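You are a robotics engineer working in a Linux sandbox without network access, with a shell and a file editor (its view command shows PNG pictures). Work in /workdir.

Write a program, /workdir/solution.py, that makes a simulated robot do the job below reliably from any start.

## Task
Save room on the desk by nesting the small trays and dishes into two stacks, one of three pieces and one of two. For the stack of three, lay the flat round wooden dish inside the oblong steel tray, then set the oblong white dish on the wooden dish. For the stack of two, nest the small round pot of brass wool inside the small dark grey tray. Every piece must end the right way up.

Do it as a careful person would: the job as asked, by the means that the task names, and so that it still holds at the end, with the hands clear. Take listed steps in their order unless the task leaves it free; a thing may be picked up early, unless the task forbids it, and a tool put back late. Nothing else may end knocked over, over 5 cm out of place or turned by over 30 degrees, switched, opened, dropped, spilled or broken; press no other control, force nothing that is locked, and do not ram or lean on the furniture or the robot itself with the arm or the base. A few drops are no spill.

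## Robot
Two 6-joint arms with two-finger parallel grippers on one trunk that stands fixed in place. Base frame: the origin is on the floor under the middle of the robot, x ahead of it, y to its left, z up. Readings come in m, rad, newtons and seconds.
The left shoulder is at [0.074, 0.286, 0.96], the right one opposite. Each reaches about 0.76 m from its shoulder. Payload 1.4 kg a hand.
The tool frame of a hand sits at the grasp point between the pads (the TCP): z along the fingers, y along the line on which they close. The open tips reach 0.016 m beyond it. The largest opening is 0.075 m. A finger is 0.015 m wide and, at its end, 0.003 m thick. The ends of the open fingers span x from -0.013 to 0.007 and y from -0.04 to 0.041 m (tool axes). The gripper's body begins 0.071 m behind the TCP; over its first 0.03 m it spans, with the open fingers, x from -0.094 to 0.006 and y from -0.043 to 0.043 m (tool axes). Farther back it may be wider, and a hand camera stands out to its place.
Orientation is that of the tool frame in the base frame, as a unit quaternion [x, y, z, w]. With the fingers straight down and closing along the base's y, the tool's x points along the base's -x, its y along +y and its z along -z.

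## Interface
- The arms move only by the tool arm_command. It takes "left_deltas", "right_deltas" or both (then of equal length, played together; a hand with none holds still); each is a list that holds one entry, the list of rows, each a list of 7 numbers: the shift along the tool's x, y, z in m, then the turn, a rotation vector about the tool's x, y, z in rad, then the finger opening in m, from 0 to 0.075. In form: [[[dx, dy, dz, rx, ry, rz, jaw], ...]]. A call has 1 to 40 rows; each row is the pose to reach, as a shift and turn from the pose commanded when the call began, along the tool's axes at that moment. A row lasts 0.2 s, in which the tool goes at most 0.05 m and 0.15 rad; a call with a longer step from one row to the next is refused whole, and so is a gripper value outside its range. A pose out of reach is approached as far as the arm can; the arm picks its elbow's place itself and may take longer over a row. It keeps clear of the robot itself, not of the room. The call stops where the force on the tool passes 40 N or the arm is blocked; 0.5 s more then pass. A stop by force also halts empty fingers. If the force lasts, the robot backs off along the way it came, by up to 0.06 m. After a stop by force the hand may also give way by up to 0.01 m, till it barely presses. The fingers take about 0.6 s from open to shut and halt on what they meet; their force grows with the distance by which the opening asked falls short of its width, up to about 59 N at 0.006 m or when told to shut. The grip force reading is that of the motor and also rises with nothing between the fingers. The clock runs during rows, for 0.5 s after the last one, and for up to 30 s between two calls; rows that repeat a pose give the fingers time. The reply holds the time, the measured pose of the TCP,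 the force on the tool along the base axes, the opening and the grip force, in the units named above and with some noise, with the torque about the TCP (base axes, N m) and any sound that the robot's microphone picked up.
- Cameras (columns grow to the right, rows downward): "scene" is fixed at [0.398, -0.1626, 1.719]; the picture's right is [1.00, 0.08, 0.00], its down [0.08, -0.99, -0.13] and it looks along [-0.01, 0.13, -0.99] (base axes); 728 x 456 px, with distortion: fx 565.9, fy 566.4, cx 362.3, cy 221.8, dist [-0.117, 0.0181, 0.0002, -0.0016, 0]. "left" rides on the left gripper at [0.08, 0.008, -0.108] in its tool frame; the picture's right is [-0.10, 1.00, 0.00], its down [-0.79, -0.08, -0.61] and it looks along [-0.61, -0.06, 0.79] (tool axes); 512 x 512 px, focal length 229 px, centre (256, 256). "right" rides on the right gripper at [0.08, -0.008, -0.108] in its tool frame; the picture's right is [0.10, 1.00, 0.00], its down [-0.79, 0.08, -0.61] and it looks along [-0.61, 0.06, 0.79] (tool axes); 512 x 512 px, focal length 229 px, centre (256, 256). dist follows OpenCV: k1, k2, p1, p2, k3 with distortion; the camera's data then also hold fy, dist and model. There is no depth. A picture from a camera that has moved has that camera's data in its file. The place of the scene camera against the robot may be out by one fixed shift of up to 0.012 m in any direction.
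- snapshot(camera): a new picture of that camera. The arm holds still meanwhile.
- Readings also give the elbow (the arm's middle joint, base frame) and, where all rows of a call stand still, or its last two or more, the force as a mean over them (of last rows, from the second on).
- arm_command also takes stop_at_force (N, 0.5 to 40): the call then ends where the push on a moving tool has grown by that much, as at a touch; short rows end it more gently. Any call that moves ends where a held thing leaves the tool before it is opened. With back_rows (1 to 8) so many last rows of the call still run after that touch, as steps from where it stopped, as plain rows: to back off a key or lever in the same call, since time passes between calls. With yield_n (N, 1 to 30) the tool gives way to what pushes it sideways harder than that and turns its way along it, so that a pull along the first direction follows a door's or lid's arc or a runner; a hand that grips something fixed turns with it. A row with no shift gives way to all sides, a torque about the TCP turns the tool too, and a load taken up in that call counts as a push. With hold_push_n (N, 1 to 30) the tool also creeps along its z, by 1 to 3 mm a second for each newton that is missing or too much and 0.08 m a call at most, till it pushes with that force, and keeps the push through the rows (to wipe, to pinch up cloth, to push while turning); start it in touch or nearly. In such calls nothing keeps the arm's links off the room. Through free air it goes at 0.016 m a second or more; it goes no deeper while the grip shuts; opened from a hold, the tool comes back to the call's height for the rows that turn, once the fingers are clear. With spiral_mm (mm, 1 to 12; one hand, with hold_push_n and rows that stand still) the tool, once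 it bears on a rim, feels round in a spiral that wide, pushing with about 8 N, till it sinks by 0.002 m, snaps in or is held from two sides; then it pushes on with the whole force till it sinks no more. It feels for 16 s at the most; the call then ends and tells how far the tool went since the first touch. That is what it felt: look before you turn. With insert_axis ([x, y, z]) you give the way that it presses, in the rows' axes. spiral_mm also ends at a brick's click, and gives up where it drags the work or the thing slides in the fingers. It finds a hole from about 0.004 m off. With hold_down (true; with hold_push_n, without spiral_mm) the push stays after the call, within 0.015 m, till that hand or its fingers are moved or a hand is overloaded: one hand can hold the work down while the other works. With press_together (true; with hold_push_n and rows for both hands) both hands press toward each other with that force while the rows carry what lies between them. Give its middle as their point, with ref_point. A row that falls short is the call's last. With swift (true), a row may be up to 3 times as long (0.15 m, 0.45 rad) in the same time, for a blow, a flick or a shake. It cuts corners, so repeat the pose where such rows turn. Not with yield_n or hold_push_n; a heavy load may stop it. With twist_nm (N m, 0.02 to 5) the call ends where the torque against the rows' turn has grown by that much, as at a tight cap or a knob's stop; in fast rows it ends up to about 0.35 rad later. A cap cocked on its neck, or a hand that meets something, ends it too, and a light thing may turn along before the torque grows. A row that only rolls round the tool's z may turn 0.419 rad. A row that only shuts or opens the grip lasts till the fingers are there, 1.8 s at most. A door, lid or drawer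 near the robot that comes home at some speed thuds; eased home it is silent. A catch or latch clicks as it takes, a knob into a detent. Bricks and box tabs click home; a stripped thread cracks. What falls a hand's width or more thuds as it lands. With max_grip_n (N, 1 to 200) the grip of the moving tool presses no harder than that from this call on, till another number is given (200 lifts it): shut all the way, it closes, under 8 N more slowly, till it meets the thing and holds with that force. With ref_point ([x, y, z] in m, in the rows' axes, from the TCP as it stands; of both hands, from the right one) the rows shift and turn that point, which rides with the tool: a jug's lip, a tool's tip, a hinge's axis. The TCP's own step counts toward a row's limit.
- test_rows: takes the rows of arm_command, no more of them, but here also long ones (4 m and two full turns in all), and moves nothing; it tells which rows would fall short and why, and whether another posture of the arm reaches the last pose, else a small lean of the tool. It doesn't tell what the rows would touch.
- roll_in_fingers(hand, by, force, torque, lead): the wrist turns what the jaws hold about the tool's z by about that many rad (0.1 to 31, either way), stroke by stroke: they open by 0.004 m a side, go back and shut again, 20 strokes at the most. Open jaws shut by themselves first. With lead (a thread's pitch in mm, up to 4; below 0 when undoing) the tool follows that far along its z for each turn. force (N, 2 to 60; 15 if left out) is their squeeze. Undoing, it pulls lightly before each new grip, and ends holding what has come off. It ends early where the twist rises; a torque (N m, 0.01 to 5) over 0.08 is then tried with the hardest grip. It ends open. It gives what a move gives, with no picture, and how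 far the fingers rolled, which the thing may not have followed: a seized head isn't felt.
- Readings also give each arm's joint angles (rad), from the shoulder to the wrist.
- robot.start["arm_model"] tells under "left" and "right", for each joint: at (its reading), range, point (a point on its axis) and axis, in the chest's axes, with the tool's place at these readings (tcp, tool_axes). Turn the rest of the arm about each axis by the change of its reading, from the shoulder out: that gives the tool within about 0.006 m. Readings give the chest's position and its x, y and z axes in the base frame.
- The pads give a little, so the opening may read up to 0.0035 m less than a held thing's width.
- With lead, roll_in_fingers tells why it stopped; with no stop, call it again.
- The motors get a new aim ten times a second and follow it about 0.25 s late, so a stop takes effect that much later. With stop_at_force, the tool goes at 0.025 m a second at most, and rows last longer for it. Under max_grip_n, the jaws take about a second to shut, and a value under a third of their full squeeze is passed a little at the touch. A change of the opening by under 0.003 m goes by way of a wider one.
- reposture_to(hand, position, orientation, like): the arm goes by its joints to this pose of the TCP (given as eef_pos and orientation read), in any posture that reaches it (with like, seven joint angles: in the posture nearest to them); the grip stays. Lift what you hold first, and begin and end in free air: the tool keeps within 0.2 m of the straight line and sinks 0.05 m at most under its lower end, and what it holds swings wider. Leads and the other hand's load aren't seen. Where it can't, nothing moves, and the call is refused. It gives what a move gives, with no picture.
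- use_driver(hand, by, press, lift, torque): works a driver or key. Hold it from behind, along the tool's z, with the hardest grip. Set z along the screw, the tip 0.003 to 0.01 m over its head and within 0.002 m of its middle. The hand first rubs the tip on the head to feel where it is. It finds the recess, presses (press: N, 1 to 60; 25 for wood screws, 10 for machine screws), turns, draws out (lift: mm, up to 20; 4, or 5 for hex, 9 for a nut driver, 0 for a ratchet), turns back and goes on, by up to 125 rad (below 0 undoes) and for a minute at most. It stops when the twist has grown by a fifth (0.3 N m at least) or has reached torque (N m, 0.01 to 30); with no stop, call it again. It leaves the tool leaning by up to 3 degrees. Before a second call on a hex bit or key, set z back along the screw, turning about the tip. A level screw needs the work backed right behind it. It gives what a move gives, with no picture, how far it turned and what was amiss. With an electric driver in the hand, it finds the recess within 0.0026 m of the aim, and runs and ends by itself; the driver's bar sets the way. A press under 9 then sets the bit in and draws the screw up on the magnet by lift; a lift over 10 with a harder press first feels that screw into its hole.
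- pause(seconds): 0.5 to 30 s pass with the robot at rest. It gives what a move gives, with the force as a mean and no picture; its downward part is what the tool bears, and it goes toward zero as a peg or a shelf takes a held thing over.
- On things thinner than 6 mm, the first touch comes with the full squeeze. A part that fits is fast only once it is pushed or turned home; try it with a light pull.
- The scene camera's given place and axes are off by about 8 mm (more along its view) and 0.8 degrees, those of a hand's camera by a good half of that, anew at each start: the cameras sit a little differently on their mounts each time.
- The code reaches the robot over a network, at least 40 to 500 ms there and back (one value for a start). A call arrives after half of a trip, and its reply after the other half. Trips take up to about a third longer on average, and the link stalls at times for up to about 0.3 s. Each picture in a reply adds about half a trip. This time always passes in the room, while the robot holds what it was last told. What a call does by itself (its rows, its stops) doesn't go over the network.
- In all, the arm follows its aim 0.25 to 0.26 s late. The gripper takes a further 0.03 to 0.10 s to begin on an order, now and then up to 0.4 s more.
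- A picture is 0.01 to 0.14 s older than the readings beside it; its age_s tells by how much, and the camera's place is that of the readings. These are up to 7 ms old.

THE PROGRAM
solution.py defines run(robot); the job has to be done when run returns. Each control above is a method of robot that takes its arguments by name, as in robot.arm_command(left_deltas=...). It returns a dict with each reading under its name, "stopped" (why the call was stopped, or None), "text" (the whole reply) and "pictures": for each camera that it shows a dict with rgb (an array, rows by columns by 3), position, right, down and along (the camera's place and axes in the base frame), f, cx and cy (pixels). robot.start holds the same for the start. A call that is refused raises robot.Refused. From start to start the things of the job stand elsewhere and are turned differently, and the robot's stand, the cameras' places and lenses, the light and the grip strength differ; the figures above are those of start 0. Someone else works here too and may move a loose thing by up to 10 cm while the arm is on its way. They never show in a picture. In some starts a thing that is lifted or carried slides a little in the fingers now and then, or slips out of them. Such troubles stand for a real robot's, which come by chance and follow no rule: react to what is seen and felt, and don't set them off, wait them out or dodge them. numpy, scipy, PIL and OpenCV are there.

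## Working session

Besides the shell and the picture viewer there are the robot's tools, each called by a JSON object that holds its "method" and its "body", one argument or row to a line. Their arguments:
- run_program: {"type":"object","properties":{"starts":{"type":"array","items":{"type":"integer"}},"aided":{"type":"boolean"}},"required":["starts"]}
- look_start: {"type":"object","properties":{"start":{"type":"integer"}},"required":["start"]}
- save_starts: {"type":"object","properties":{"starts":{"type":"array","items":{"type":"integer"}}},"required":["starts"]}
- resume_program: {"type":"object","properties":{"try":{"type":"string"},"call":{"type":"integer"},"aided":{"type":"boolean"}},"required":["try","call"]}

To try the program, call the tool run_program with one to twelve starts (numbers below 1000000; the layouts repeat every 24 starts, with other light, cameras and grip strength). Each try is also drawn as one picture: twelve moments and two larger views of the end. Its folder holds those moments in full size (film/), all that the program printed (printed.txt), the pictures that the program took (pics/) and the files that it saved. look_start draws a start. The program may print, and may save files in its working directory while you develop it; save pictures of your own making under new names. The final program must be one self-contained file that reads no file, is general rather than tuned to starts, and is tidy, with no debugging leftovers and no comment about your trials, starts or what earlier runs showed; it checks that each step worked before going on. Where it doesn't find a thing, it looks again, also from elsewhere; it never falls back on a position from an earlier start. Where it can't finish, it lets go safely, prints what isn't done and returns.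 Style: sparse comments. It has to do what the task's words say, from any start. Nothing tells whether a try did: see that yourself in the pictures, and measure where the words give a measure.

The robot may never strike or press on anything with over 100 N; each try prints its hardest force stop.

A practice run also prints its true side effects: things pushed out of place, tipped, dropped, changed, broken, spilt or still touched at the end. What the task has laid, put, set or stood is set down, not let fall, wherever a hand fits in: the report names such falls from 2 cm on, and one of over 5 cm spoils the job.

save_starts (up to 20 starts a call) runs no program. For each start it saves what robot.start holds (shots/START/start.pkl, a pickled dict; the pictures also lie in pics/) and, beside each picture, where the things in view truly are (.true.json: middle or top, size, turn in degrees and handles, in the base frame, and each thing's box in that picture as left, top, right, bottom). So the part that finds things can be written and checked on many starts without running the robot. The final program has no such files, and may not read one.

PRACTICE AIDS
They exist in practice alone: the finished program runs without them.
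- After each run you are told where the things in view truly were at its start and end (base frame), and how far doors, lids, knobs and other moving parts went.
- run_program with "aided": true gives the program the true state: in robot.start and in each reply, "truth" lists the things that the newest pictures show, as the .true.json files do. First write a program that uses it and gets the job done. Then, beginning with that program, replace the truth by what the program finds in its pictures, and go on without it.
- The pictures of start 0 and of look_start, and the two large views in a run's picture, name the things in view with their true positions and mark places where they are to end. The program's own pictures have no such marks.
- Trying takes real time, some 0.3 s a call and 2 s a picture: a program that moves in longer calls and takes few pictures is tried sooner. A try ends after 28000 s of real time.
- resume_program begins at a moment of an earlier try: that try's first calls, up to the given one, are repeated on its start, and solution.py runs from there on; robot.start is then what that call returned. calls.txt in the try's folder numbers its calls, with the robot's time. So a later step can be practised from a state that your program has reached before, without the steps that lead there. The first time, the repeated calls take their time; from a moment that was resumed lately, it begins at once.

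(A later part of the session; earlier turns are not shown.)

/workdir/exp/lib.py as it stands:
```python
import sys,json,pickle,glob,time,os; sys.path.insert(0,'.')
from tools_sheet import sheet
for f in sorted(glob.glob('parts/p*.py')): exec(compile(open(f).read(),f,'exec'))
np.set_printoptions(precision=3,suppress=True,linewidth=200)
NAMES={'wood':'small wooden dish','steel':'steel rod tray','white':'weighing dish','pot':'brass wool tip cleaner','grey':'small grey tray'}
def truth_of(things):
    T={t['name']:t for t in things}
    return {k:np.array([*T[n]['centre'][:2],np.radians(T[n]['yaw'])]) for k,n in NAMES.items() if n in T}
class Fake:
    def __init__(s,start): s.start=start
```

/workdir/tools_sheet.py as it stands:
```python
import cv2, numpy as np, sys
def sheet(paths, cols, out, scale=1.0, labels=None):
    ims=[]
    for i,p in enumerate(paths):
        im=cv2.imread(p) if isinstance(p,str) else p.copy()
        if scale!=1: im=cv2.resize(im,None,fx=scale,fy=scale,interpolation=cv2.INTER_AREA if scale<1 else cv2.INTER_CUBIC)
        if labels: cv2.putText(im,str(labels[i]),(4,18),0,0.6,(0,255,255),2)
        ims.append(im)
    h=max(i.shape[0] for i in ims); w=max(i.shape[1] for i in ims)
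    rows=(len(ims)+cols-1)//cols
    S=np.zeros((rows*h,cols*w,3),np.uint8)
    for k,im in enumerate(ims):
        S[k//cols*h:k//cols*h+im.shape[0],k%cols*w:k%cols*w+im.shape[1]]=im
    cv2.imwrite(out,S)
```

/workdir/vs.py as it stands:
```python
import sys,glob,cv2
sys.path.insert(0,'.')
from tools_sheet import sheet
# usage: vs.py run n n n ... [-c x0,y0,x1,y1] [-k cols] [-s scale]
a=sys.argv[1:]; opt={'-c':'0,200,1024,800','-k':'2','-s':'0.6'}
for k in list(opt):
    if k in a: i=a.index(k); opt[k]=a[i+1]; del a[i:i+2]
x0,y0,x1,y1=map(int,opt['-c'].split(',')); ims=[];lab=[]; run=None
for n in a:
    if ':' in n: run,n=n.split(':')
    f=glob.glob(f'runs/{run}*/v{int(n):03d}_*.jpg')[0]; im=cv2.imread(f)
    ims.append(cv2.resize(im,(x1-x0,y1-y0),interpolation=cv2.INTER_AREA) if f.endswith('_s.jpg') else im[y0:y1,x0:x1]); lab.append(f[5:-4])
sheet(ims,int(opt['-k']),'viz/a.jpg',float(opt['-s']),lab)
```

```bash
cd /workdir; python exp/rp.py 013 48 72 "
_f=fit
def fit(*a):
    r=_f(*a); print('     fit',{k:round(v,2) for k,v in r.quality.items()}); return r
_s=Tracker.match_nearby
def mn(s,c,v,k,m):
    r=_s(s,c,v,k,m)
    if k=='steel': print('     match %.2f share %.2f'%(r.score,s.share_in_view(v,k,m)),(r.pose.p-s.pose(k).p)*1e3)
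    return r
Tracker.match_nearby=mn" | head -24; python vs.py 013:54 58 72 -c 350,100,850,700 -k 3 -s 0.9
```

```text
     match 0.42 share 0.61 [-1.5 -1.5  0. ]
     fit {'wood': np.float32(0.73), 'white': np.float32(0.94), 'steel': np.float32(0.94)}
48 l 0.4s [ 1.2  0.5 -0.4] [-0.  -0.  -0.1] wo 0.73(2.3,6.0,1.4) wh 0.94(1.4,6.7,0.6,0.1) st 0.94(1.4,6.8,0.1,-0.0) 
     match 0.24 share 0.45 [-3. -3.  0.]
     fit {'white': np.float32(0.87), 'steel': np.float32(0.76)}
50 l 0.5s [ 2.4  1.4 -0.3] [ 0.1 -0.3 -0.2] wh 0.87(2.9,4.4,-2.5,0.1) st 0.76(2.6,6.0,0.1,-0.2) 
     match 0.19 share 0.41 [-3.  -1.5  0. ]
     fit {'white': np.float32(0.95), 'steel': np.float32(0.67)}
52 l 0.7s [-0.1  0.9 -0.1] [ 0.1 -0.1  0.1] wh 0.95(2.6,5.2,-3.5,-0.1) st 0.67(2.7,6.0,0.1,-0.2) 
     match 0.17 share 0.48 [-1.5  0.   0. ]
     fit {'white': np.float32(0.87), 'steel': np.float32(0.35)}
     fit {'white': np.float32(0.87)}
54 l 1.4s [-0.3 -0.4  0.1] [-0.  -0.   0.1] wh 0.87(2.6,4.7,-3.5,-0.3) MISS
     match 0.15 share 0.43 [-3.  3.  0.]
     fit {'white': np.float32(0.9), 'steel': np.float32(0.25)}
     fit {'white': np.float32(0.89)}
56 l 1.5s [-0.6 -0.4  0.2] [-0.1 -0.1  0. ] wh 0.89(3.3,6.6,-2.7,-0.2) MISS
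     match 0.11 share 0.35 [-4.5  4.5  0. ]
     fit {'white': np.float32(0.92), 'steel': np.float32(0.25)}
     fit {'white': np.float32(0.94)}
58 l 1.6s [-0.6 -0.3  0.2] [ 0. -0. -0.] wh 0.94(3.5,6.3,-3.0,-0.3) MISS
     match 0.12 share 0.34 [-6.   4.5  0. ]
     fit {'white': np.float32(0.85), 'steel': np.float32(0.09)}
     fit {'white': np.float32(0.85)}
```

View /workdir/viz/a.jpg

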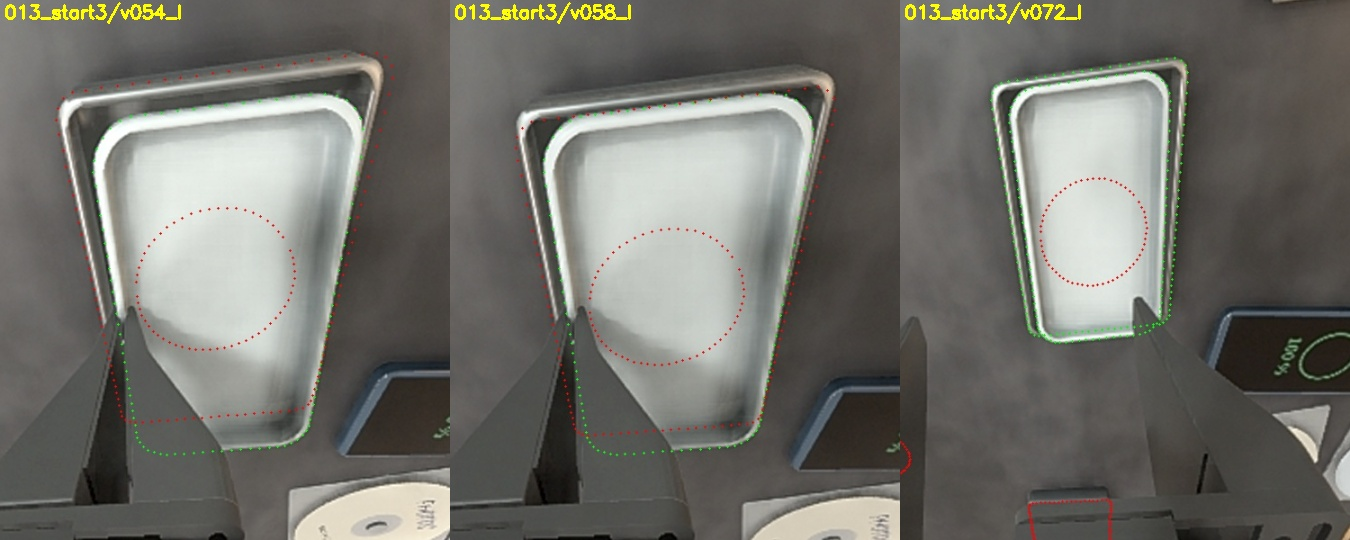

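```bash
cd /workdir; cat build.sh; wc -l parts/*; cat parts/p0_head.py parts/p1_vision.py
```

```text
#!/bin/sh
cd /workdir
cat parts/p*.py "$@" > solution.py
python -c "import ast;ast.parse(open('solution.py').read())"
  128 parts/p0_head.py
  201 parts/p1_vision.py
  202 parts/p2_arm.py
  186 parts/p3_track.py
  180 parts/p4_job.py
  897 total
"""Nest the wooden dish and the white dish in the steel tray, and the brass wool pot in the grey tray."""
from collections import namedtuple

import cv2
import numpy as np
from scipy.linalg import block_diag
from scipy.spatial.transform import Rotation

DESK = 0.75
UP = np.array([0.0, 0.0, 1.0])
OPEN = 0.075
EDGE_NOISE = 1.5
ROUNDING = 0.002

Shape = namedtuple("Shape", "name length width corner height wall floor")
SHAPES = {
    "wood": Shape("wooden dish", 0.058, 0.058, 0.029, 0.007, 0.0, 0.007),
    "pot": Shape("brass wool pot", 0.056, 0.056, 0.028, 0.020, 0.003, 0.003),
    "white": Shape("white dish", 0.125, 0.070, 0.013, 0.014, 0.003, 0.003),
    "steel": Shape("steel tray", 0.130, 0.085, 0.007, 0.020, 0.003, 0.003),
    "grey": Shape("grey tray", 0.085, 0.075, 0.006, 0.014, 0.003, 0.003),
}


class Setback(Exception):
    """A step did not work out; the job goes on from a fresh look."""


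def rot(vector):
    return Rotation.from_rotvec(vector).as_matrix()


def rotvec(matrix):
    return Rotation.from_matrix(matrix).as_rotvec()


def nearest_rotation(matrix):
    u, _, vt = np.linalg.svd(matrix)
    return u @ vt


def ramp(value, low, high):
    return np.clip((value - low) / (high - low), 0, 1)


def wrap(angle, period=2 * np.pi):
    return (angle + period / 2) % period - period / 2


class Pose:
    def __init__(self, p, R):
        self.p, self.R = np.array(p, float), R

    def __matmul__(self, other):
        return Pose(self.place(other.p), self.R @ other.R)

    def place(self, points):
        return points @ self.R.T + self.p

    def inverse(self):
        return Pose(-self.p @ self.R, self.R.T)

    def moved(self, twist):
        return Pose(self.p + twist[:3], rot(twist[3:]) @ self.R)

    def raised(self, height):
        return Pose(self.p + height * UP, self.R)

    def twist_to(self, other):
        return np.r_[other.p - self.p, rotvec(other.R @ self.R.T)]

    @property
    def yaw(self):
        return np.arctan2(self.R[1, 0], self.R[0, 0])

    @property
    def lean(self):
        return np.arccos(np.clip(self.R[2, 2], -1, 1))


def upright(x, y, z, yaw):
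    return Pose([x, y, z], rot(UP * yaw))


def twist_at(offset):
    """Maps a twist about a point to the same twist about a point this far from it."""
    return np.block([[np.eye(3), np.cross(np.eye(3), -offset)], [np.zeros((3, 3)), np.eye(3)]])


def is_round(kind):
    return SHAPES[kind].length == SHAPES[kind].width


def outline_distance(kind, x, y):
    """Signed distance from a piece's outline, in its own axes."""
    s = SHAPES[kind]
    a, b = np.abs(x) - s.length / 2 + s.corner, np.abs(y) - s.width / 2 + s.corner
    return np.hypot(np.maximum(a, 0), np.maximum(b, 0)) + np.minimum(np.maximum(a, b), 0) - s.corner


def rim_of(s):
    a, b = s.length / 2 - s.corner, s.width / 2 - s.corner
    points, normals = [], []
    for quarter, (half, other) in enumerate([(a, b), (b, a)] * 2):
        count = int(round(2 * other / 0.004))
        side = [(half, other * ((2 * i + 1) / count - 1), 0.0) for i in range(count)]
        count = max(2, int(round(s.corner * np.pi / 2 / 0.003)))
        side += [(half, other, (i + 0.5) / count * np.pi / 2) for i in range(count)]
        x, y, angle = np.array(side).T
        normal, turn = np.c_[np.cos(angle), np.sin(angle), 0 * angle], rot(UP * quarter * np.pi / 2)
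        points.append((np.c_[x, y, 0 * x + s.height] + s.corner * normal) @ turn.T)
        normals.append(normal @ turn.T)
    return np.concatenate(points), np.concatenate(normals)


RIMS = {kind: rim_of(shape) for kind, shape in SHAPES.items()}


def outline(kind, pose, eye=None):
    """Points of a piece's visible outline and their outward normals; its pose is that of its underside."""
    points, normals = RIMS[kind][0].copy(), RIMS[kind][1]
    if eye is not None and not SHAPES[kind].wall:
        points[((pose.inverse().place(eye) - points) * normals).sum(1) > 0, 2] = ROUNDING
    return pose.place(points), normals @ pose.R.T


def hull(kind, pose):
    return pose.place(np.r_[RIMS[kind][0], RIMS[kind][0] * [1, 1, 0]])


class View:
    """A picture with its camera."""

    def __init__(self, picture):
        self.log = np.log(picture["rgb"].astype(np.float32) + 15)
        axes = np.array([picture["right"], picture["down"], picture["along"]], float).T
        self.pose = Pose(picture["position"], nearest_rotation(axes))
        self.f = np.array([picture["f"], picture.get("fy", picture["f"])])
        self.c = np.array([picture["cx"], picture["cy"]])
        self.dist = picture.get("dist")
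        self.free = np.ones(self.log.shape[:2], np.float32)
        self.desk = None

    def pixels(self, local):
        xy = local[..., :2] / np.maximum(local[..., 2:], 1e-3)
        if self.dist is not None:
            k1, k2, p1, p2, k3 = self.dist
            x, y = xy[..., :1], xy[..., 1:]
            r2 = np.minimum(x * x + y * y, 3.0)
            xy = xy * (1 + k1 * r2 + k2 * r2 ** 2 + k3 * r2 ** 3) + np.concatenate(
                [2 * p1 * x * y + p2 * (r2 + 2 * x * x), p1 * (r2 + 2 * y * y) + 2 * p2 * x * y], -1)
        return xy * self.f + self.c - 0.5

    def project(self, points):
        return self.pixels((points - self.pose.p) @ self.pose.R)

    def sample(self, uv, mask=1):
        uv = np.clip(uv, -1e4, 1e4).astype(np.float32)
        colour = cv2.remap(self.log, uv, None, cv2.INTER_LINEAR, borderMode=cv2.BORDER_REPLICATE)
        return colour, cv2.remap(self.free * mask, uv, None, cv2.INTER_LINEAR) > 0.99

    def top_down(self, centre, half, z, step, mask=1):
        n = int(half / step)
        grid = np.arange(-n, n + 1) * step
        x, y = np.meshgrid(centre[0] + grid, centre[1] + grid)
        points = np.dstack([x, y, np.full_like(x, z)])
        return (points, *self.sample(self.project(points), mask))

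    def shadow(self, points, grow=2):
        """A mask that is 0 where these points' hull hides what lies behind."""
        mask = np.ones_like(self.free)
        corners = cv2.convexHull(np.clip(self.project(points), -4000, 4000).round().astype(np.int32))
        cv2.fillConvexPoly(mask, corners, 0)
        cv2.polylines(mask, [corners], True, 0, 2 * grow + 1)
        return mask

    def find_desk_colour(self):
        _, colour, seen = self.top_down((0.5, 0.05), 0.3, DESK, 0.004)
        colour = colour[seen]
        dull = colour[np.ptp(colour, axis=1) < 0.25]
        self.desk = np.median(dull if len(dull) > 50 else self.log.reshape(-1, 3), axis=0)


def contrast(kind, colour):
    """The channel in which a piece's outline stands out."""
    return colour @ np.array([2.3, -1.7, -0.4] if kind == "wood" else [0.33, 0.34, 0.33], np.float32)


def looks_like(kind, colour):
    """How well a colour, taken against the desk's, suits the inside of a piece."""
    r, g, b = np.moveaxis(colour, -1, 0)
    light = (r + g + b) / 3
    if kind == "wood":
        return ramp(r - g, 0.12, 0.24) * ramp(r - g, 0.65, 0.5) * ramp((r - g) - (g - b), -0.06, 0.04)
    if kind == "pot":
        return ramp(g - b, 0.2, 0.45) * ramp((g - b) - (r - g), 0.05, 0.2) * ramp(light, 1.0, 0.7)
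    if kind == "white":
        return ramp(light, 0.45, 0.7) * ramp(r - b, 0.2, 0.1)
    if kind == "grey":
        return ramp(light, -0.6, -0.35) * ramp(light, 0.7, 0.45) * ramp(r - b, 0.4, 0.25)
    return ramp(light, -0.45, -0.2) * ramp(g - b, 0.4, 0.25)


Match = namedtuple("Match", "score pose scale")


def search(view, kind, centre, radius, yaws=None, scales=(1.0,), mask=1, step=0.0015):
    """The best match of an upright piece within a radius, at the centre's height."""
    s = SHAPES[kind]
    size = np.hypot(s.length, s.width) / 2 * max(scales) + 0.005
    points, colour, seen = view.top_down(centre, radius + size, centre[2] + s.height, step, mask)
    gy, gx = np.gradient(cv2.GaussianBlur(contrast(kind, colour), (0, 0), 0.0008 / step))
    valid = cv2.erode(seen.astype(np.uint8), np.ones((3, 3), np.uint8))
    thin = kind in ("grey", "steel", "pot")
    norm = 1 / (np.hypot(gx, gy) + (12 if thin else 30) * step)
    edges = -(np.gradient(gx * norm * valid, axis=1) + np.gradient(gy * norm * valid, axis=0)).astype(np.float32)
    inside = looks_like(kind, cv2.GaussianBlur(colour, (0, 0), 0.002 / step) - view.desk)
    inside = np.where(seen, inside, 0.7).astype(np.float32)
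    near = np.hypot(points[..., 0] - centre[0], points[..., 1] - centre[1]) <= radius
    x, y = np.meshgrid(*[np.arange(-int(size / step), int(size / step) + 1) * step] * 2)
    if is_round(kind):
        yaws = [0.0]
    elif yaws is None:
        yaws = np.radians(np.arange(0, 180, 3))
    best = Match(-1.0, None, 1.0)
    for scale in scales:
        for yaw in yaws:
            c, sn = np.cos(yaw) / scale, np.sin(yaw) / scale
            d = outline_distance(kind, c * x + sn * y, c * y - sn * x) * scale
            band = ramp(d, step / 2, -step / 2) - thin * ramp(d + s.wall, step / 2, -step / 2)
            band /= np.hypot(*np.gradient(band)).sum()
            core, ring = d < -0.009, (d > 0.002) & (d < 0.005)
            colouring = core / core.sum() - 0.5 * ring / ring.sum() * (not thin)
            score = np.maximum(cv2.filter2D(edges, -1, band), 0) * cv2.filter2D(inside, -1, colouring) * near
            i = np.unravel_index(np.argmax(score), score.shape)
            if score[i] > best.score:
                best = Match(float(score[i]), upright(*points[i][:2], centre[2], yaw), scale)
    return best


def find_edges(view, kind, pose, reach, mask):
    """For each outline point in view: the point, where its edge is seen, the direction across it, its strength."""
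    points, normals = outline(kind, pose, view.pose.p)
    uv = view.project(points)
    along = view.project(points + 1e-3 * np.cross(pose.R[:, 2], normals)) - uv
    along /= np.linalg.norm(along, axis=1, keepdims=True) + 1e-9
    across = np.c_[along[:, 1], -along[:, 0]]
    scale = ((uv - view.project(points - normals * 1e-3)) * across).sum(1) * 1e3
    across *= np.where(scale < 0, -1, 1)[:, None]
    shifts = np.arange(-reach - 0.5, reach + 0.51, 0.5)
    seen = np.ones(len(uv), bool)

    def strip(offset):
        line = uv[:, None] + across[:, None] * (shifts + np.reshape(offset, (-1, 1)))[..., None]
        colour, free = view.sample(np.hstack([line + side * along[:, None] for side in (-1.5, 0, 1.5)]), mask)
        seen[:] &= free.all(1)
        return contrast(kind, colour).reshape(len(uv), 3, -1).mean(1)

    def step(offset):
        rise = strip(offset - 1) - strip(offset + 1)
        return rise / (np.abs(rise) + 0.25)

    if SHAPES[kind].wall:
        width = np.abs(scale) * SHAPES[kind].wall
        spare = np.maximum(0, 0.8 - width) / 2
        share = 0.7 if kind == "white" else 0.5
        response = share * step(spare) - (1 - share) * step(-width - spare)
    else:
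        response = step(0.0)
    rows = np.arange(len(uv))
    i = 1 + np.argmax((response * np.exp(-0.3 * (shifts / reach) ** 2))[:, 1:-1], axis=1)
    low, peak, high = response[rows, i - 1], response[rows, i], response[rows, i + 1]
    shift = shifts[i] + 0.5 * np.clip((high - low) / np.maximum(2 * (2 * peak - low - high), 1e-6), -1, 1)
    strength = np.where(peak >= np.maximum(low, high), ramp(peak, 0.04, 0.25), 0)
    return points[seen], (uv + across * shift[:, None])[seen], across[seen], strength[seen]


Fit = namedtuple("Fit", "twist information evidence quality")


def fit(view, poses, prior, matches, masks):
    """Fit twists of the camera and of each piece to the picture, starting about their coarse matches.

    The picture's cost of twists z is z.information.z - 2 evidence.z; quality is the share of each
    piece's visible outline that lies on an edge.
    """
    start, stiffness = view.pose, np.linalg.inv(prior)
    guesses = {kind: view.project(m.pose.place(RIMS[kind][0] * [m.scale, m.scale, 1])) for kind, m in matches.items()}

    def refine(twist, reach):
        view.pose = start.moved(twist[:6])
        terms, quality = [], {}
        for i, kind in enumerate(poses, 1):
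            pose = poses[kind].moved(twist[6 * i:6 * i + 6])
            if reach:
                points, target, across, strength = find_edges(view, kind, pose, reach, masks[kind])
            else:
                points, target = np.repeat(outline(kind, pose)[0], 2, axis=0), np.repeat(guesses[kind], 2, axis=0)
                across, strength = np.tile(np.eye(2), (len(points) // 2, 1)), np.full(len(points), 0.6 / len(points))
            uv = view.project(points)
            slope = np.stack([((view.project(points + 1e-5 * e) - uv) * across).sum(1) for e in np.eye(3)], 1) * 1e5
            rows = np.zeros((len(points), len(prior)))
            rows[:, :6] = -np.c_[slope, np.cross(points - view.pose.p, slope)]
            rows[:, 6 * i:6 * i + 6] = np.c_[slope, np.cross(points - pose.p, slope)]
            miss = ((target - uv) * across).sum(1)
            terms.append((rows, miss + rows @ twist, strength))
            quality[kind] = (strength * (np.abs(miss) < 1.2)).sum() / max(len(points), 0.25 * len(RIMS[kind][0]))
        view.pose = start
        rows, seen, strength = map(np.concatenate, zip(*terms))
        for _ in range(4):
            weight = strength / (1 + ((seen - rows @ twist) / (0.35 * reach or 1e3)) ** 2) ** 2 / EDGE_NOISE ** 2
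            information, evidence = rows.T @ (rows * weight[:, None]), rows.T @ (weight * seen)
            twist = np.linalg.solve(information + stiffness, evidence)
        return Fit(twist, information, evidence, quality)

    def converge(twist, reaches):
        for reach in reaches:
            result = refine(twist, reach)
            twist = result.twist
        return result

    coarse = converge(np.zeros(len(prior)), (0, 0, 0))
    scatter = np.linalg.cholesky(np.linalg.inv(coarse.information + stiffness))
    draws = np.random.default_rng(0).normal(size=(8, len(prior)))
    results = [converge(twist, (5, 4, 3, 2.5, 2, 2)) for twist in (coarse.twist, 0 * coarse.twist)]
    for draw in draws:
        if max(min(result.quality.values()) for result in results) < 0.75:
            results.append(converge(coarse.twist + scatter @ draw, (8, 6, 4, 3, 2.5, 2, 2)))
    return max(results, key=lambda result: sum(result.quality.values()))
```

```bash
cd /workdir; cat parts/p2_arm.py parts/p3_track.py
```

```text
# One finger in tool axes, with y counted outward from its inner face.
FINGER_EDGES = (((0.006, 0.0020, 0.016), (0.006, 0.0071, -0.0123), 8),
                ((0.006, 0.0071, -0.0123), (0.006, 0.0187, -0.04), 16),
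                ((0.006, 0.0004, 0.016), (-0.0073, 0.0004, 0.016), 2),
                ((-0.0073, 0.0004, 0.016), (-0.027, 0.0004, -0.010), 14),
                ((-0.027, 0.0004, -0.010), (-0.0357, 0.0004, -0.025), 6))
FINGER_HULLS = (np.array([[0.006, 0, 0.016], [-0.007, 0, 0.016], [0.006, 0.002, 0.016], [0.006, 0.007, -0.012],
                          [0.006, 0, -0.06], [-0.06, 0, -0.05]]),
                np.array([[0.006, 0.007, -0.012], [0.006, 0.023, -0.046], [0.006, 0.027, -0.06], [0.006, 0, -0.06],
                          [-0.03, 0, -0.012]]))
PALM = np.array([[x, y, z] for x in (0.008, -0.09) for y in (-0.062, 0.062) for z in (-0.056, -0.1)])
TIPS = np.array([[0.006, 0, 0.016], [-0.007, 0, 0.016]])
PAD = np.array([0, 0, 0.012])


def both_fingers(points, opening):
    return [(np.array(points) + [0, opening / 2, 0]) * [1, side, 1] for side in (1, -1)]


def hand_axes(yaw, tilt):
    """Fingers down, then tilted toward the heading yaw; they close across that heading."""
    return rot(UP * yaw) @ rot([0, np.pi - tilt, 0])


def edge_tensor(view):
    gy, gx = np.gradient(cv2.GaussianBlur(view.log, (0, 0), 0.7), axis=(0, 1))
    tensor = np.dstack([(gx * gx).mean(2), (gx * gy).mean(2), (gy * gy).mean(2)])
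    return tensor / (tensor[..., :1] + tensor[..., 2:] + 0.04 ** 2)


def find_mount(view, tensor, nominal):
    """The camera's pose in the tool frame, from the open fingers' edges, which stay put in all its pictures."""
    shares = [(np.arange(n)[:, None] + 0.7) / (n + 0.4) for _, _, n in FINGER_EDGES]
    points, ahead = (np.concatenate(both_fingers(np.concatenate(
        [np.add(a, np.subtract(b, a) * (t + extra)) for (a, b, _), t in zip(FINGER_EDGES, shares)]), OPEN))
        for extra in (0, 0.01))

    def project(local, twist):
        return view.pixels((local - nominal.p - twist[..., None, :3]) @ (rot(twist.reshape(-1, 6)[0, 3:]) @ nominal.R))

    def normals(twist):
        along = project(ahead, twist) - project(points, twist)
        return along[..., ::-1] * [-1, 1] / np.linalg.norm(along, axis=-1, keepdims=True)

    def response(uv, n):
        t = cv2.remap(tensor, uv.astype(np.float32), None, cv2.INTER_LINEAR)
        return t[..., 0] * n[..., 0] ** 2 + 2 * t[..., 1] * n[..., 0] * n[..., 1] + t[..., 2] * n[..., 1] ** 2

    grid = np.arange(-0.015, 0.0151, 0.001)
    twists = np.stack(np.meshgrid(grid, grid, grid, 0, 0, 0), -1).reshape(-1, 6)
    twist = twists[np.argmax(response(project(points, twists), normals(twists)).mean(1))]
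    stiffness = np.diag(np.repeat([0.005, 0.005], 3) ** -2.0)
    for reach in (3, 2, 1.5, 1.5, 1.5):
        uv, n = project(points, twist), normals(twist)
        shifts = np.arange(-reach - 1, reach + 1.01, 0.25)
        strength = np.maximum(response(uv[:, None] + n[:, None] * shifts[:, None], n[:, None]), 1e-3)
        strength /= 1.02 - strength
        weight = strength ** 3 * np.exp(-0.5 * (shifts / reach) ** 2)
        miss = weight @ shifts / weight.sum(1)
        rows = np.stack([((project(points, twist + 1e-5 * e) - uv) * n).sum(1) for e in np.eye(6)], 1) * 1e5
        weight = np.minimum(strength.max(1), 1) ** 2 / (0.5 + miss ** 2)
        twist = twist + np.linalg.solve(stiffness + rows.T @ (rows * weight[:, None]),
                                        rows.T @ (weight * miss) - stiffness @ twist)
    return nominal.moved(twist)


class Arm:
    """One arm. Its poses are true ones: the readings, corrected by the errors that its camera reveals."""

    ERROR_SPREAD = np.repeat([0.015, 0.015, 0.0015, 0.02, 0.005, 0.035], 3)  # joints; twists in tool and in base axes
    PLAY = np.array([0.003, 0.010, 0.005, 0.005, 0.005, 0.004])

    def __init__(self, robot, side):
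        self.robot, self.side = robot, side
        model, chest = robot.start["arm_model"][side], np.array(robot.start["chest position"])
        self.real = np.linalg.norm(model["axis"], axis=1) > 0.5
        self.rest, self.limits, self.points, axes = (np.array(model[key])[self.real]
                                                     for key in ("at", "range", "point", "axis"))
        self.points += chest
        self.axes = axes / np.linalg.norm(axes, axis=1, keepdims=True)
        self.rest_pose = Pose(model["tcp"] + chest, nearest_rotation(np.array(model["tool_axes"]).T))
        self.error = np.zeros(len(self.ERROR_SPREAD))
        self.read(robot.start)
        self.aim, self.sag, self.play, self.jaw = self.q, np.zeros(6), self.PLAY.copy(), OPEN
        view = View(robot.start["pictures"][side])
        self.mount = self.nominal_mount = self.reading.inverse() @ view.pose
        self.finger_edges = [edge_tensor(view)]
        self.held, self.grip = None, None

    def read(self, reply):
        def value(name):
            return np.array(reply[f"{self.side}_{name}"], float)

        self.reading = Pose(value("eef_pos"), Rotation.from_quat(value("orientation")).as_matrix())
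        self.q, self.opening = value("joint angles")[self.real], float(value("opening"))

    def chain(self, q):
        """The tool's pose, and each joint's place and axis."""
        link, points, axes = Pose(np.zeros(3), np.eye(3)), [], []
        for point, axis, turn in zip(self.points, self.axes, rot(self.axes * (q - self.rest)[:, None])):
            points.append(link.place(point))
            axes.append(link.R @ axis)
            link = link @ Pose(point - turn @ point, turn)
        return link @ self.rest_pose, np.array(points), np.array(axes)

    @property
    def tool_offset(self):
        return self.chain(self.q)[0].inverse() @ self.reading @ Pose(self.error[6:9], rot(self.error[9:12]))

    @property
    def pose(self):
        return (self.chain(self.q + self.error[:6])[0] @ self.tool_offset).moved(self.error[12:])

    def error_effect(self):
        """The tool's twist for a change of each error."""
        tool, points, axes = self.chain(self.q + self.error[:6])
        return np.hstack([np.r_[np.cross(axes, tool.p - points).T, axes.T], block_diag(tool.R, tool.R), np.eye(6)])

    def joints_for(self, target, margin=0.04):
        """Joint readings that put the tool at a pose, or None where it is out of reach."""
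        goal = target.moved(-self.error[12:]) @ self.tool_offset.inverse()
        low, high = self.limits[:, 0] + margin, self.limits[:, 1] - margin
        low[2] = 0.3 + 2 * margin
        q = self.rest.copy()
        for _ in range(40):
            tool, points, axes = self.chain(q + self.error[:6])
            miss = tool.twist_to(goal) * [1, 1, 1, 0.2, 0.2, 0.2]
            if np.linalg.norm(miss) < 5e-5:
                return q
            slope = np.r_[np.cross(axes, tool.p - points).T, 0.2 * axes.T]
            step = np.linalg.solve(slope.T @ slope + 1e-5 * np.eye(6), slope.T @ miss)
            before, q = q, np.clip(q + step * min(1, 0.5 / np.abs(step).max()), low, high)
            if np.abs(q - before).max() < 1e-5:
                break
        return None

    def command(self, rows, **options):
        reply = self.robot.arm_command(**{self.side + "_deltas": [np.array(rows).tolist()]}, **options)
        self.read(reply)
        return reply["stopped"]

    def move(self, target, step=0.03, free=True):
        """Go straight to a pose, aiming past it by the joints' play; in free air, learn that play."""
        goal = self.joints_for(target, margin=0.0)
        if goal is None:
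            raise Setback("a pose is out of reach")
        way = np.clip((goal - self.q) / 0.004, -1, 1)
        aim = goal + self.sag + self.play * way
        start, end = self.chain(self.aim)[0], self.chain(aim)[0]
        path = np.r_[(end.p - start.p) @ start.R, rotvec(start.R.T @ end.R)]
        count = min(int(max(np.linalg.norm(path[:3]) / step, np.linalg.norm(path[3:]) / 0.1)) + 1, 39)
        stopped = self.command([[*path * min(i / count, 1), self.jaw] for i in range(1, count + 2)])
        self.aim, miss = aim, goal - self.q
        if stopped or (free and np.abs(miss).max() > 0.04):
            self.aim = self.q + self.sag
        elif free:
            self.sag = self.sag + 0.4 * miss
            self.play = np.clip(self.play + 0.25 * miss * way, 0.3 * self.PLAY, 2 * self.PLAY)
        return not stopped

    def settle(self, target, sideways=0.001, height=0.003, tries=6):
        for _ in range(tries):
            self.move(target, step=0.01)
            miss = self.pose.twist_to(target)
            if np.hypot(*miss[:2]) < sideways and abs(miss[2]) < height:
                return True
        return False

    def descend(self, target, press=0.005):
        """Go down to a pose or onto what lies in the way, aiming deeper where friction holds the arm up."""
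        extra = 0.0
        for _ in range(3):
            self.move(target.raised(-extra), step=0.008, free=False)
            short = self.pose.p[2] - target.p[2]
            if short < 0.0012 or extra >= press:
                break
            extra = min(extra + short, press)

    def set_jaw(self, opening):
        self.jaw = opening
        self.command([[0] * 6 + [opening]] * 2)

    def view(self):
        view = View(self.robot.snapshot(camera=self.side)["pictures"][self.side])
        self.reading = view.pose @ self.nominal_mount.inverse()
        if self.opening > OPEN - 0.001 and len(self.finger_edges) < 5:
            self.finger_edges.append(edge_tensor(view))
            self.mount = find_mount(view, np.mean(self.finger_edges, 0), self.nominal_mount)
        view.pose = self.pose @ self.mount
        for part in [PALM] + [f for points in FINGER_HULLS for f in both_fingers(points, self.opening)]:
            view.free *= view.shadow(self.pose.place(part))
        return view

    def links(self):
        """Rough hulls of the arm, which hide the desk from above."""
        tool, points, _ = self.chain(self.q)
        box = np.array([[x, y, z] for x in (-1, 1) for y in (-1, 1) for z in (-1, 1)])
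        bones = [np.r_[a + 0.04 * box, b + 0.04 * box] for a, b in zip(points[1:], points[2:])]
        return bones + [tool.place(box * [0.11, 0.06, 0.055] + [0.01, 0, -0.115]),
                        tool.place(box * [0.03, 0.06, 0.04] + [-0.015, 0, -0.02])]


def variance(*spreads):
    return np.diag(np.concatenate(spreads) ** 2)


class Tracker:
    """One Kalman filter over the errors of both arms, of the scene camera and of each piece's pose."""

    SLID = variance([0.02, 0.02, 0.0002, 0.002, 0.002, 0.2])
    LOOSE = variance([0.006] * 3, [0.08] * 3)
    LEEWAY = variance([0.004, 0.004, 0.001, 0.01, 0.01, 0.05])
    JITTER = variance([0.0002] * 3, [0.0015] * 3)
    DRIFT = variance([0] * 12, [0.0008] * 3, [0.001] * 3)

    def __init__(self, robot, arms):
        self.robot, self.arms = robot, arms
        blocks = {side: variance(arm.ERROR_SPREAD) for side, arm in arms.items()}
        blocks["scene"] = variance([0.009, 0.009, 0.012], [0.012] * 3)
        blocks.update({kind: self.SLID for kind in SHAPES})
        ends = np.cumsum([len(block) for block in blocks.values()])
        self.slots = {name: slice(end - len(blocks[name]), end) for name, end in zip(blocks, ends)}
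        self.cov = block_diag(*blocks.values())
        self.scene_error = np.zeros(6)
        self.poses = {}

    def holder(self, kind):
        return next((arm for arm in self.arms.values() if arm.held == kind), None)

    def pose(self, kind):
        arm = self.holder(kind)
        return arm.pose @ arm.grip if arm else self.poses[kind]

    def put(self, kind, pose, cov):
        slot = self.slots[kind]
        self.poses[kind], self.cov[slot], self.cov[:, slot] = pose, 0, 0
        self.cov[slot, slot] = cov

    def view(self, camera):
        if camera == "scene":
            view = View(self.robot.snapshot(camera="scene")["pictures"]["scene"])
            view.pose = view.pose.moved(self.scene_error)
            for arm in self.arms.values():
                for link in arm.links():
                    view.free *= view.shadow(link)
        else:
            view = self.arms[camera].view()
            self.cov[self.slots[camera], self.slots[camera]] += self.DRIFT
        view.find_desk_colour()
        return view

    def mask(self, view, kind):
        """Leaves out what the other pieces hide of this one."""
        mask, top = 1, self.pose(kind).p[2] + SHAPES[kind].height
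        for other in self.poses:
            pose = self.pose(other)
            around = outline_distance(other, *pose.inverse().place(self.pose(kind).p)[:2]) < 0
            below = self.pose(kind).p[2] > pose.p[2]
            corners = hull(other, pose)
            ahead = ((corners - view.pose.p) @ view.pose.R[:, 2]).min() > 0.01
            if other != kind and ahead and corners[:, 2].max() > top and not (around and below):
                mask = mask * view.shadow(corners, 1)
        return mask

    def share_in_view(self, view, kind, mask):
        points = outline(kind, self.pose(kind))[0]
        rays = points - view.pose.p
        steep = -rays[:, 2] > 0.25 * np.linalg.norm(rays, axis=1)
        return (view.sample(view.project(points)[None], mask)[1][0] & steep & (rays @ view.pose.R[:, 2] > 0.02)).mean()

    def effects(self, camera, view, kinds):
        """The twists of the camera and of these pieces for a change of the state, and their covariance."""
        effects = np.zeros((6 + 6 * len(kinds), len(self.cov)))
        arm = self.arms.get(camera)
        effects[:6, self.slots[camera]] = twist_at(view.pose.p - arm.pose.p) @ arm.error_effect() if arm else np.eye(6)
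        for i, kind in enumerate(kinds, 1):
            rows, holder = slice(6 * i, 6 * i + 6), self.holder(kind)
            effects[rows, self.slots[kind]] = np.eye(6)
            if holder:
                reach = self.pose(kind).p - holder.pose.p
                effects[rows, self.slots[holder.side]] = twist_at(reach) @ holder.error_effect()
        return effects, effects @ self.cov @ effects.T + block_diag(*[self.JITTER] * (1 + len(kinds)))

    def match_nearby(self, camera, view, kind, mask):
        pose = self.pose(kind)
        ray = pose.p - view.pose.p
        relative = np.c_[-twist_at(ray), np.eye(6)]
        spread = np.sqrt(np.diag(relative @ self.effects(camera, view, [kind])[1] @ relative.T))
        radius = min(0.04, 0.01 + 3 * spread[:2].max() + 2 * spread[2] * np.hypot(*ray[:2]) / -ray[2])
        turns, sizes = min(int(spread[5] / 0.015) + 1, 4), min(int(2.2 * spread[2] / -ray[2] / 0.03 + 0.5), 3)
        return search(view, kind, pose.p, radius, pose.yaw + 0.045 * np.arange(-turns, turns + 1),
                      1 + 0.03 * np.arange(-sizes, sizes + 1), mask)

    def measure(self, camera, view, matches, masks):
        """Fit the matched pieces, leaving out those that the picture does not bear out."""
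        while matches:
            poses = {kind: self.pose(kind) for kind in matches}
            prior = self.effects(camera, view, list(matches))[1] + block_diag(0 * self.LEEWAY, *[self.LEEWAY] * len(poses))
            result = fit(view, poses, prior, matches, masks)
            good = [kind for kind in matches if result.quality[kind] > (0.35 if kind == "wood" else 0.45)]
            if len(good) == len(matches):
                return result
            matches = {kind: matches[kind] for kind in good}
        return None

    def absorb(self, camera, view, result):
        kinds = list(result.quality)

        def agreement(extra=0):
            prior = self.effects(camera, view, kinds)[1] + extra
            return result.evidence @ np.linalg.solve(result.information + np.linalg.inv(prior), result.evidence)

        for _ in kinds:
            gain, kind, cov = max(((agreement(block_diag(0 * cov, *[cov * (k == kind) for k in kinds])) - toll, kind, cov)
                                   for kind in kinds for cov, toll in ((self.SLID, 16), (self.LOOSE + self.SLID, 45))),
                                  key=lambda option: option[0])
            if gain < agreement():
                break
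            self.cov[self.slots[kind], self.slots[kind]] += cov
        effects, prior = self.effects(camera, view, kinds)
        after = np.linalg.inv(result.information + np.linalg.inv(prior))
        gain = self.cov @ effects.T @ np.linalg.inv(prior)
        change = gain @ after @ result.evidence
        self.cov = self.cov - gain @ (prior - after) @ gain.T
        self.cov = (self.cov + self.cov.T) / 2
        self.scene_error += change[self.slots["scene"]]
        for kind in self.poses:
            arm = self.holder(kind)
            if arm:
                arm.grip = arm.pose.inverse() @ self.pose(kind).moved(change[self.slots[kind]])
            else:
                self.poses[kind] = self.poses[kind].moved(change[self.slots[kind]])
        for side, arm in self.arms.items():
            arm.error += change[self.slots[side]]

    def aligned(self, kind, match):
        """The match, turned to the nearest of the yaws at which the piece looks the same."""
        yaw = self.pose(kind).yaw
        turn = 0 if is_round(kind) else wrap(match.pose.yaw - yaw, np.pi)
        return match._replace(pose=upright(*match.pose.p, yaw + turn))

    def look(self, camera, wanted=()):
        """Take a picture, update all estimates and return the pieces seen; wanted ones are sought farther off too."""
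        view = self.view(camera)
        masks = {kind: self.mask(view, kind) for kind in self.poses}
        matches = {}
        for kind in self.poses:
            if self.holder(kind):
                self.put(kind, self.pose(kind), self.LOOSE / 4)
            share = self.share_in_view(view, kind, masks[kind])
            near = camera == "scene" or np.linalg.norm(self.pose(kind).p - view.pose.p) < 0.45
            if near and share > (0.25 if kind in wanted else 0.6):
                match = self.match_nearby(camera, view, kind, masks[kind])
                if match.score > 0.2 * share:
                    matches[kind] = self.aligned(kind, match)
        result = self.measure(camera, view, matches, masks)
        seen = list(result.quality) if result else []
        if result:
            self.absorb(camera, view, result)
            view.pose = view.pose.moved(result.twist[:6])
        for kind in SHAPES:
            if kind in wanted and kind not in seen and not self.holder(kind) and self.seek(camera, view, kind, seen):
                seen.append(kind)
        return seen

    def seek(self, camera, view, kind, seen):
        """Search widely for a piece on the desk, away from the pieces already seen."""
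        before, cov = self.poses.get(kind), self.cov.copy()
        wide = camera == "scene" or before is None
        centre, radius = ([0.47, -0.03], 0.38) if wide else (before.p[:2], 0.125)
        mask = 1
        for other in seen:
            mask = mask * view.shadow(hull(other, self.pose(other)), 0)
        match = search(view, kind, np.r_[centre, DESK], radius, mask=mask)
        if match.score > 0.25:
            self.put(kind, match.pose, self.SLID)
            result = self.measure(camera, view, {kind: match}, {kind: mask})
            if result:
                self.absorb(camera, view, result)
                view.pose = view.pose.moved(result.twist[:6])
                return True
        self.cov = cov
        self.poses.pop(kind, None)
        if before is not None:
            self.poses[kind] = before
        return False
```

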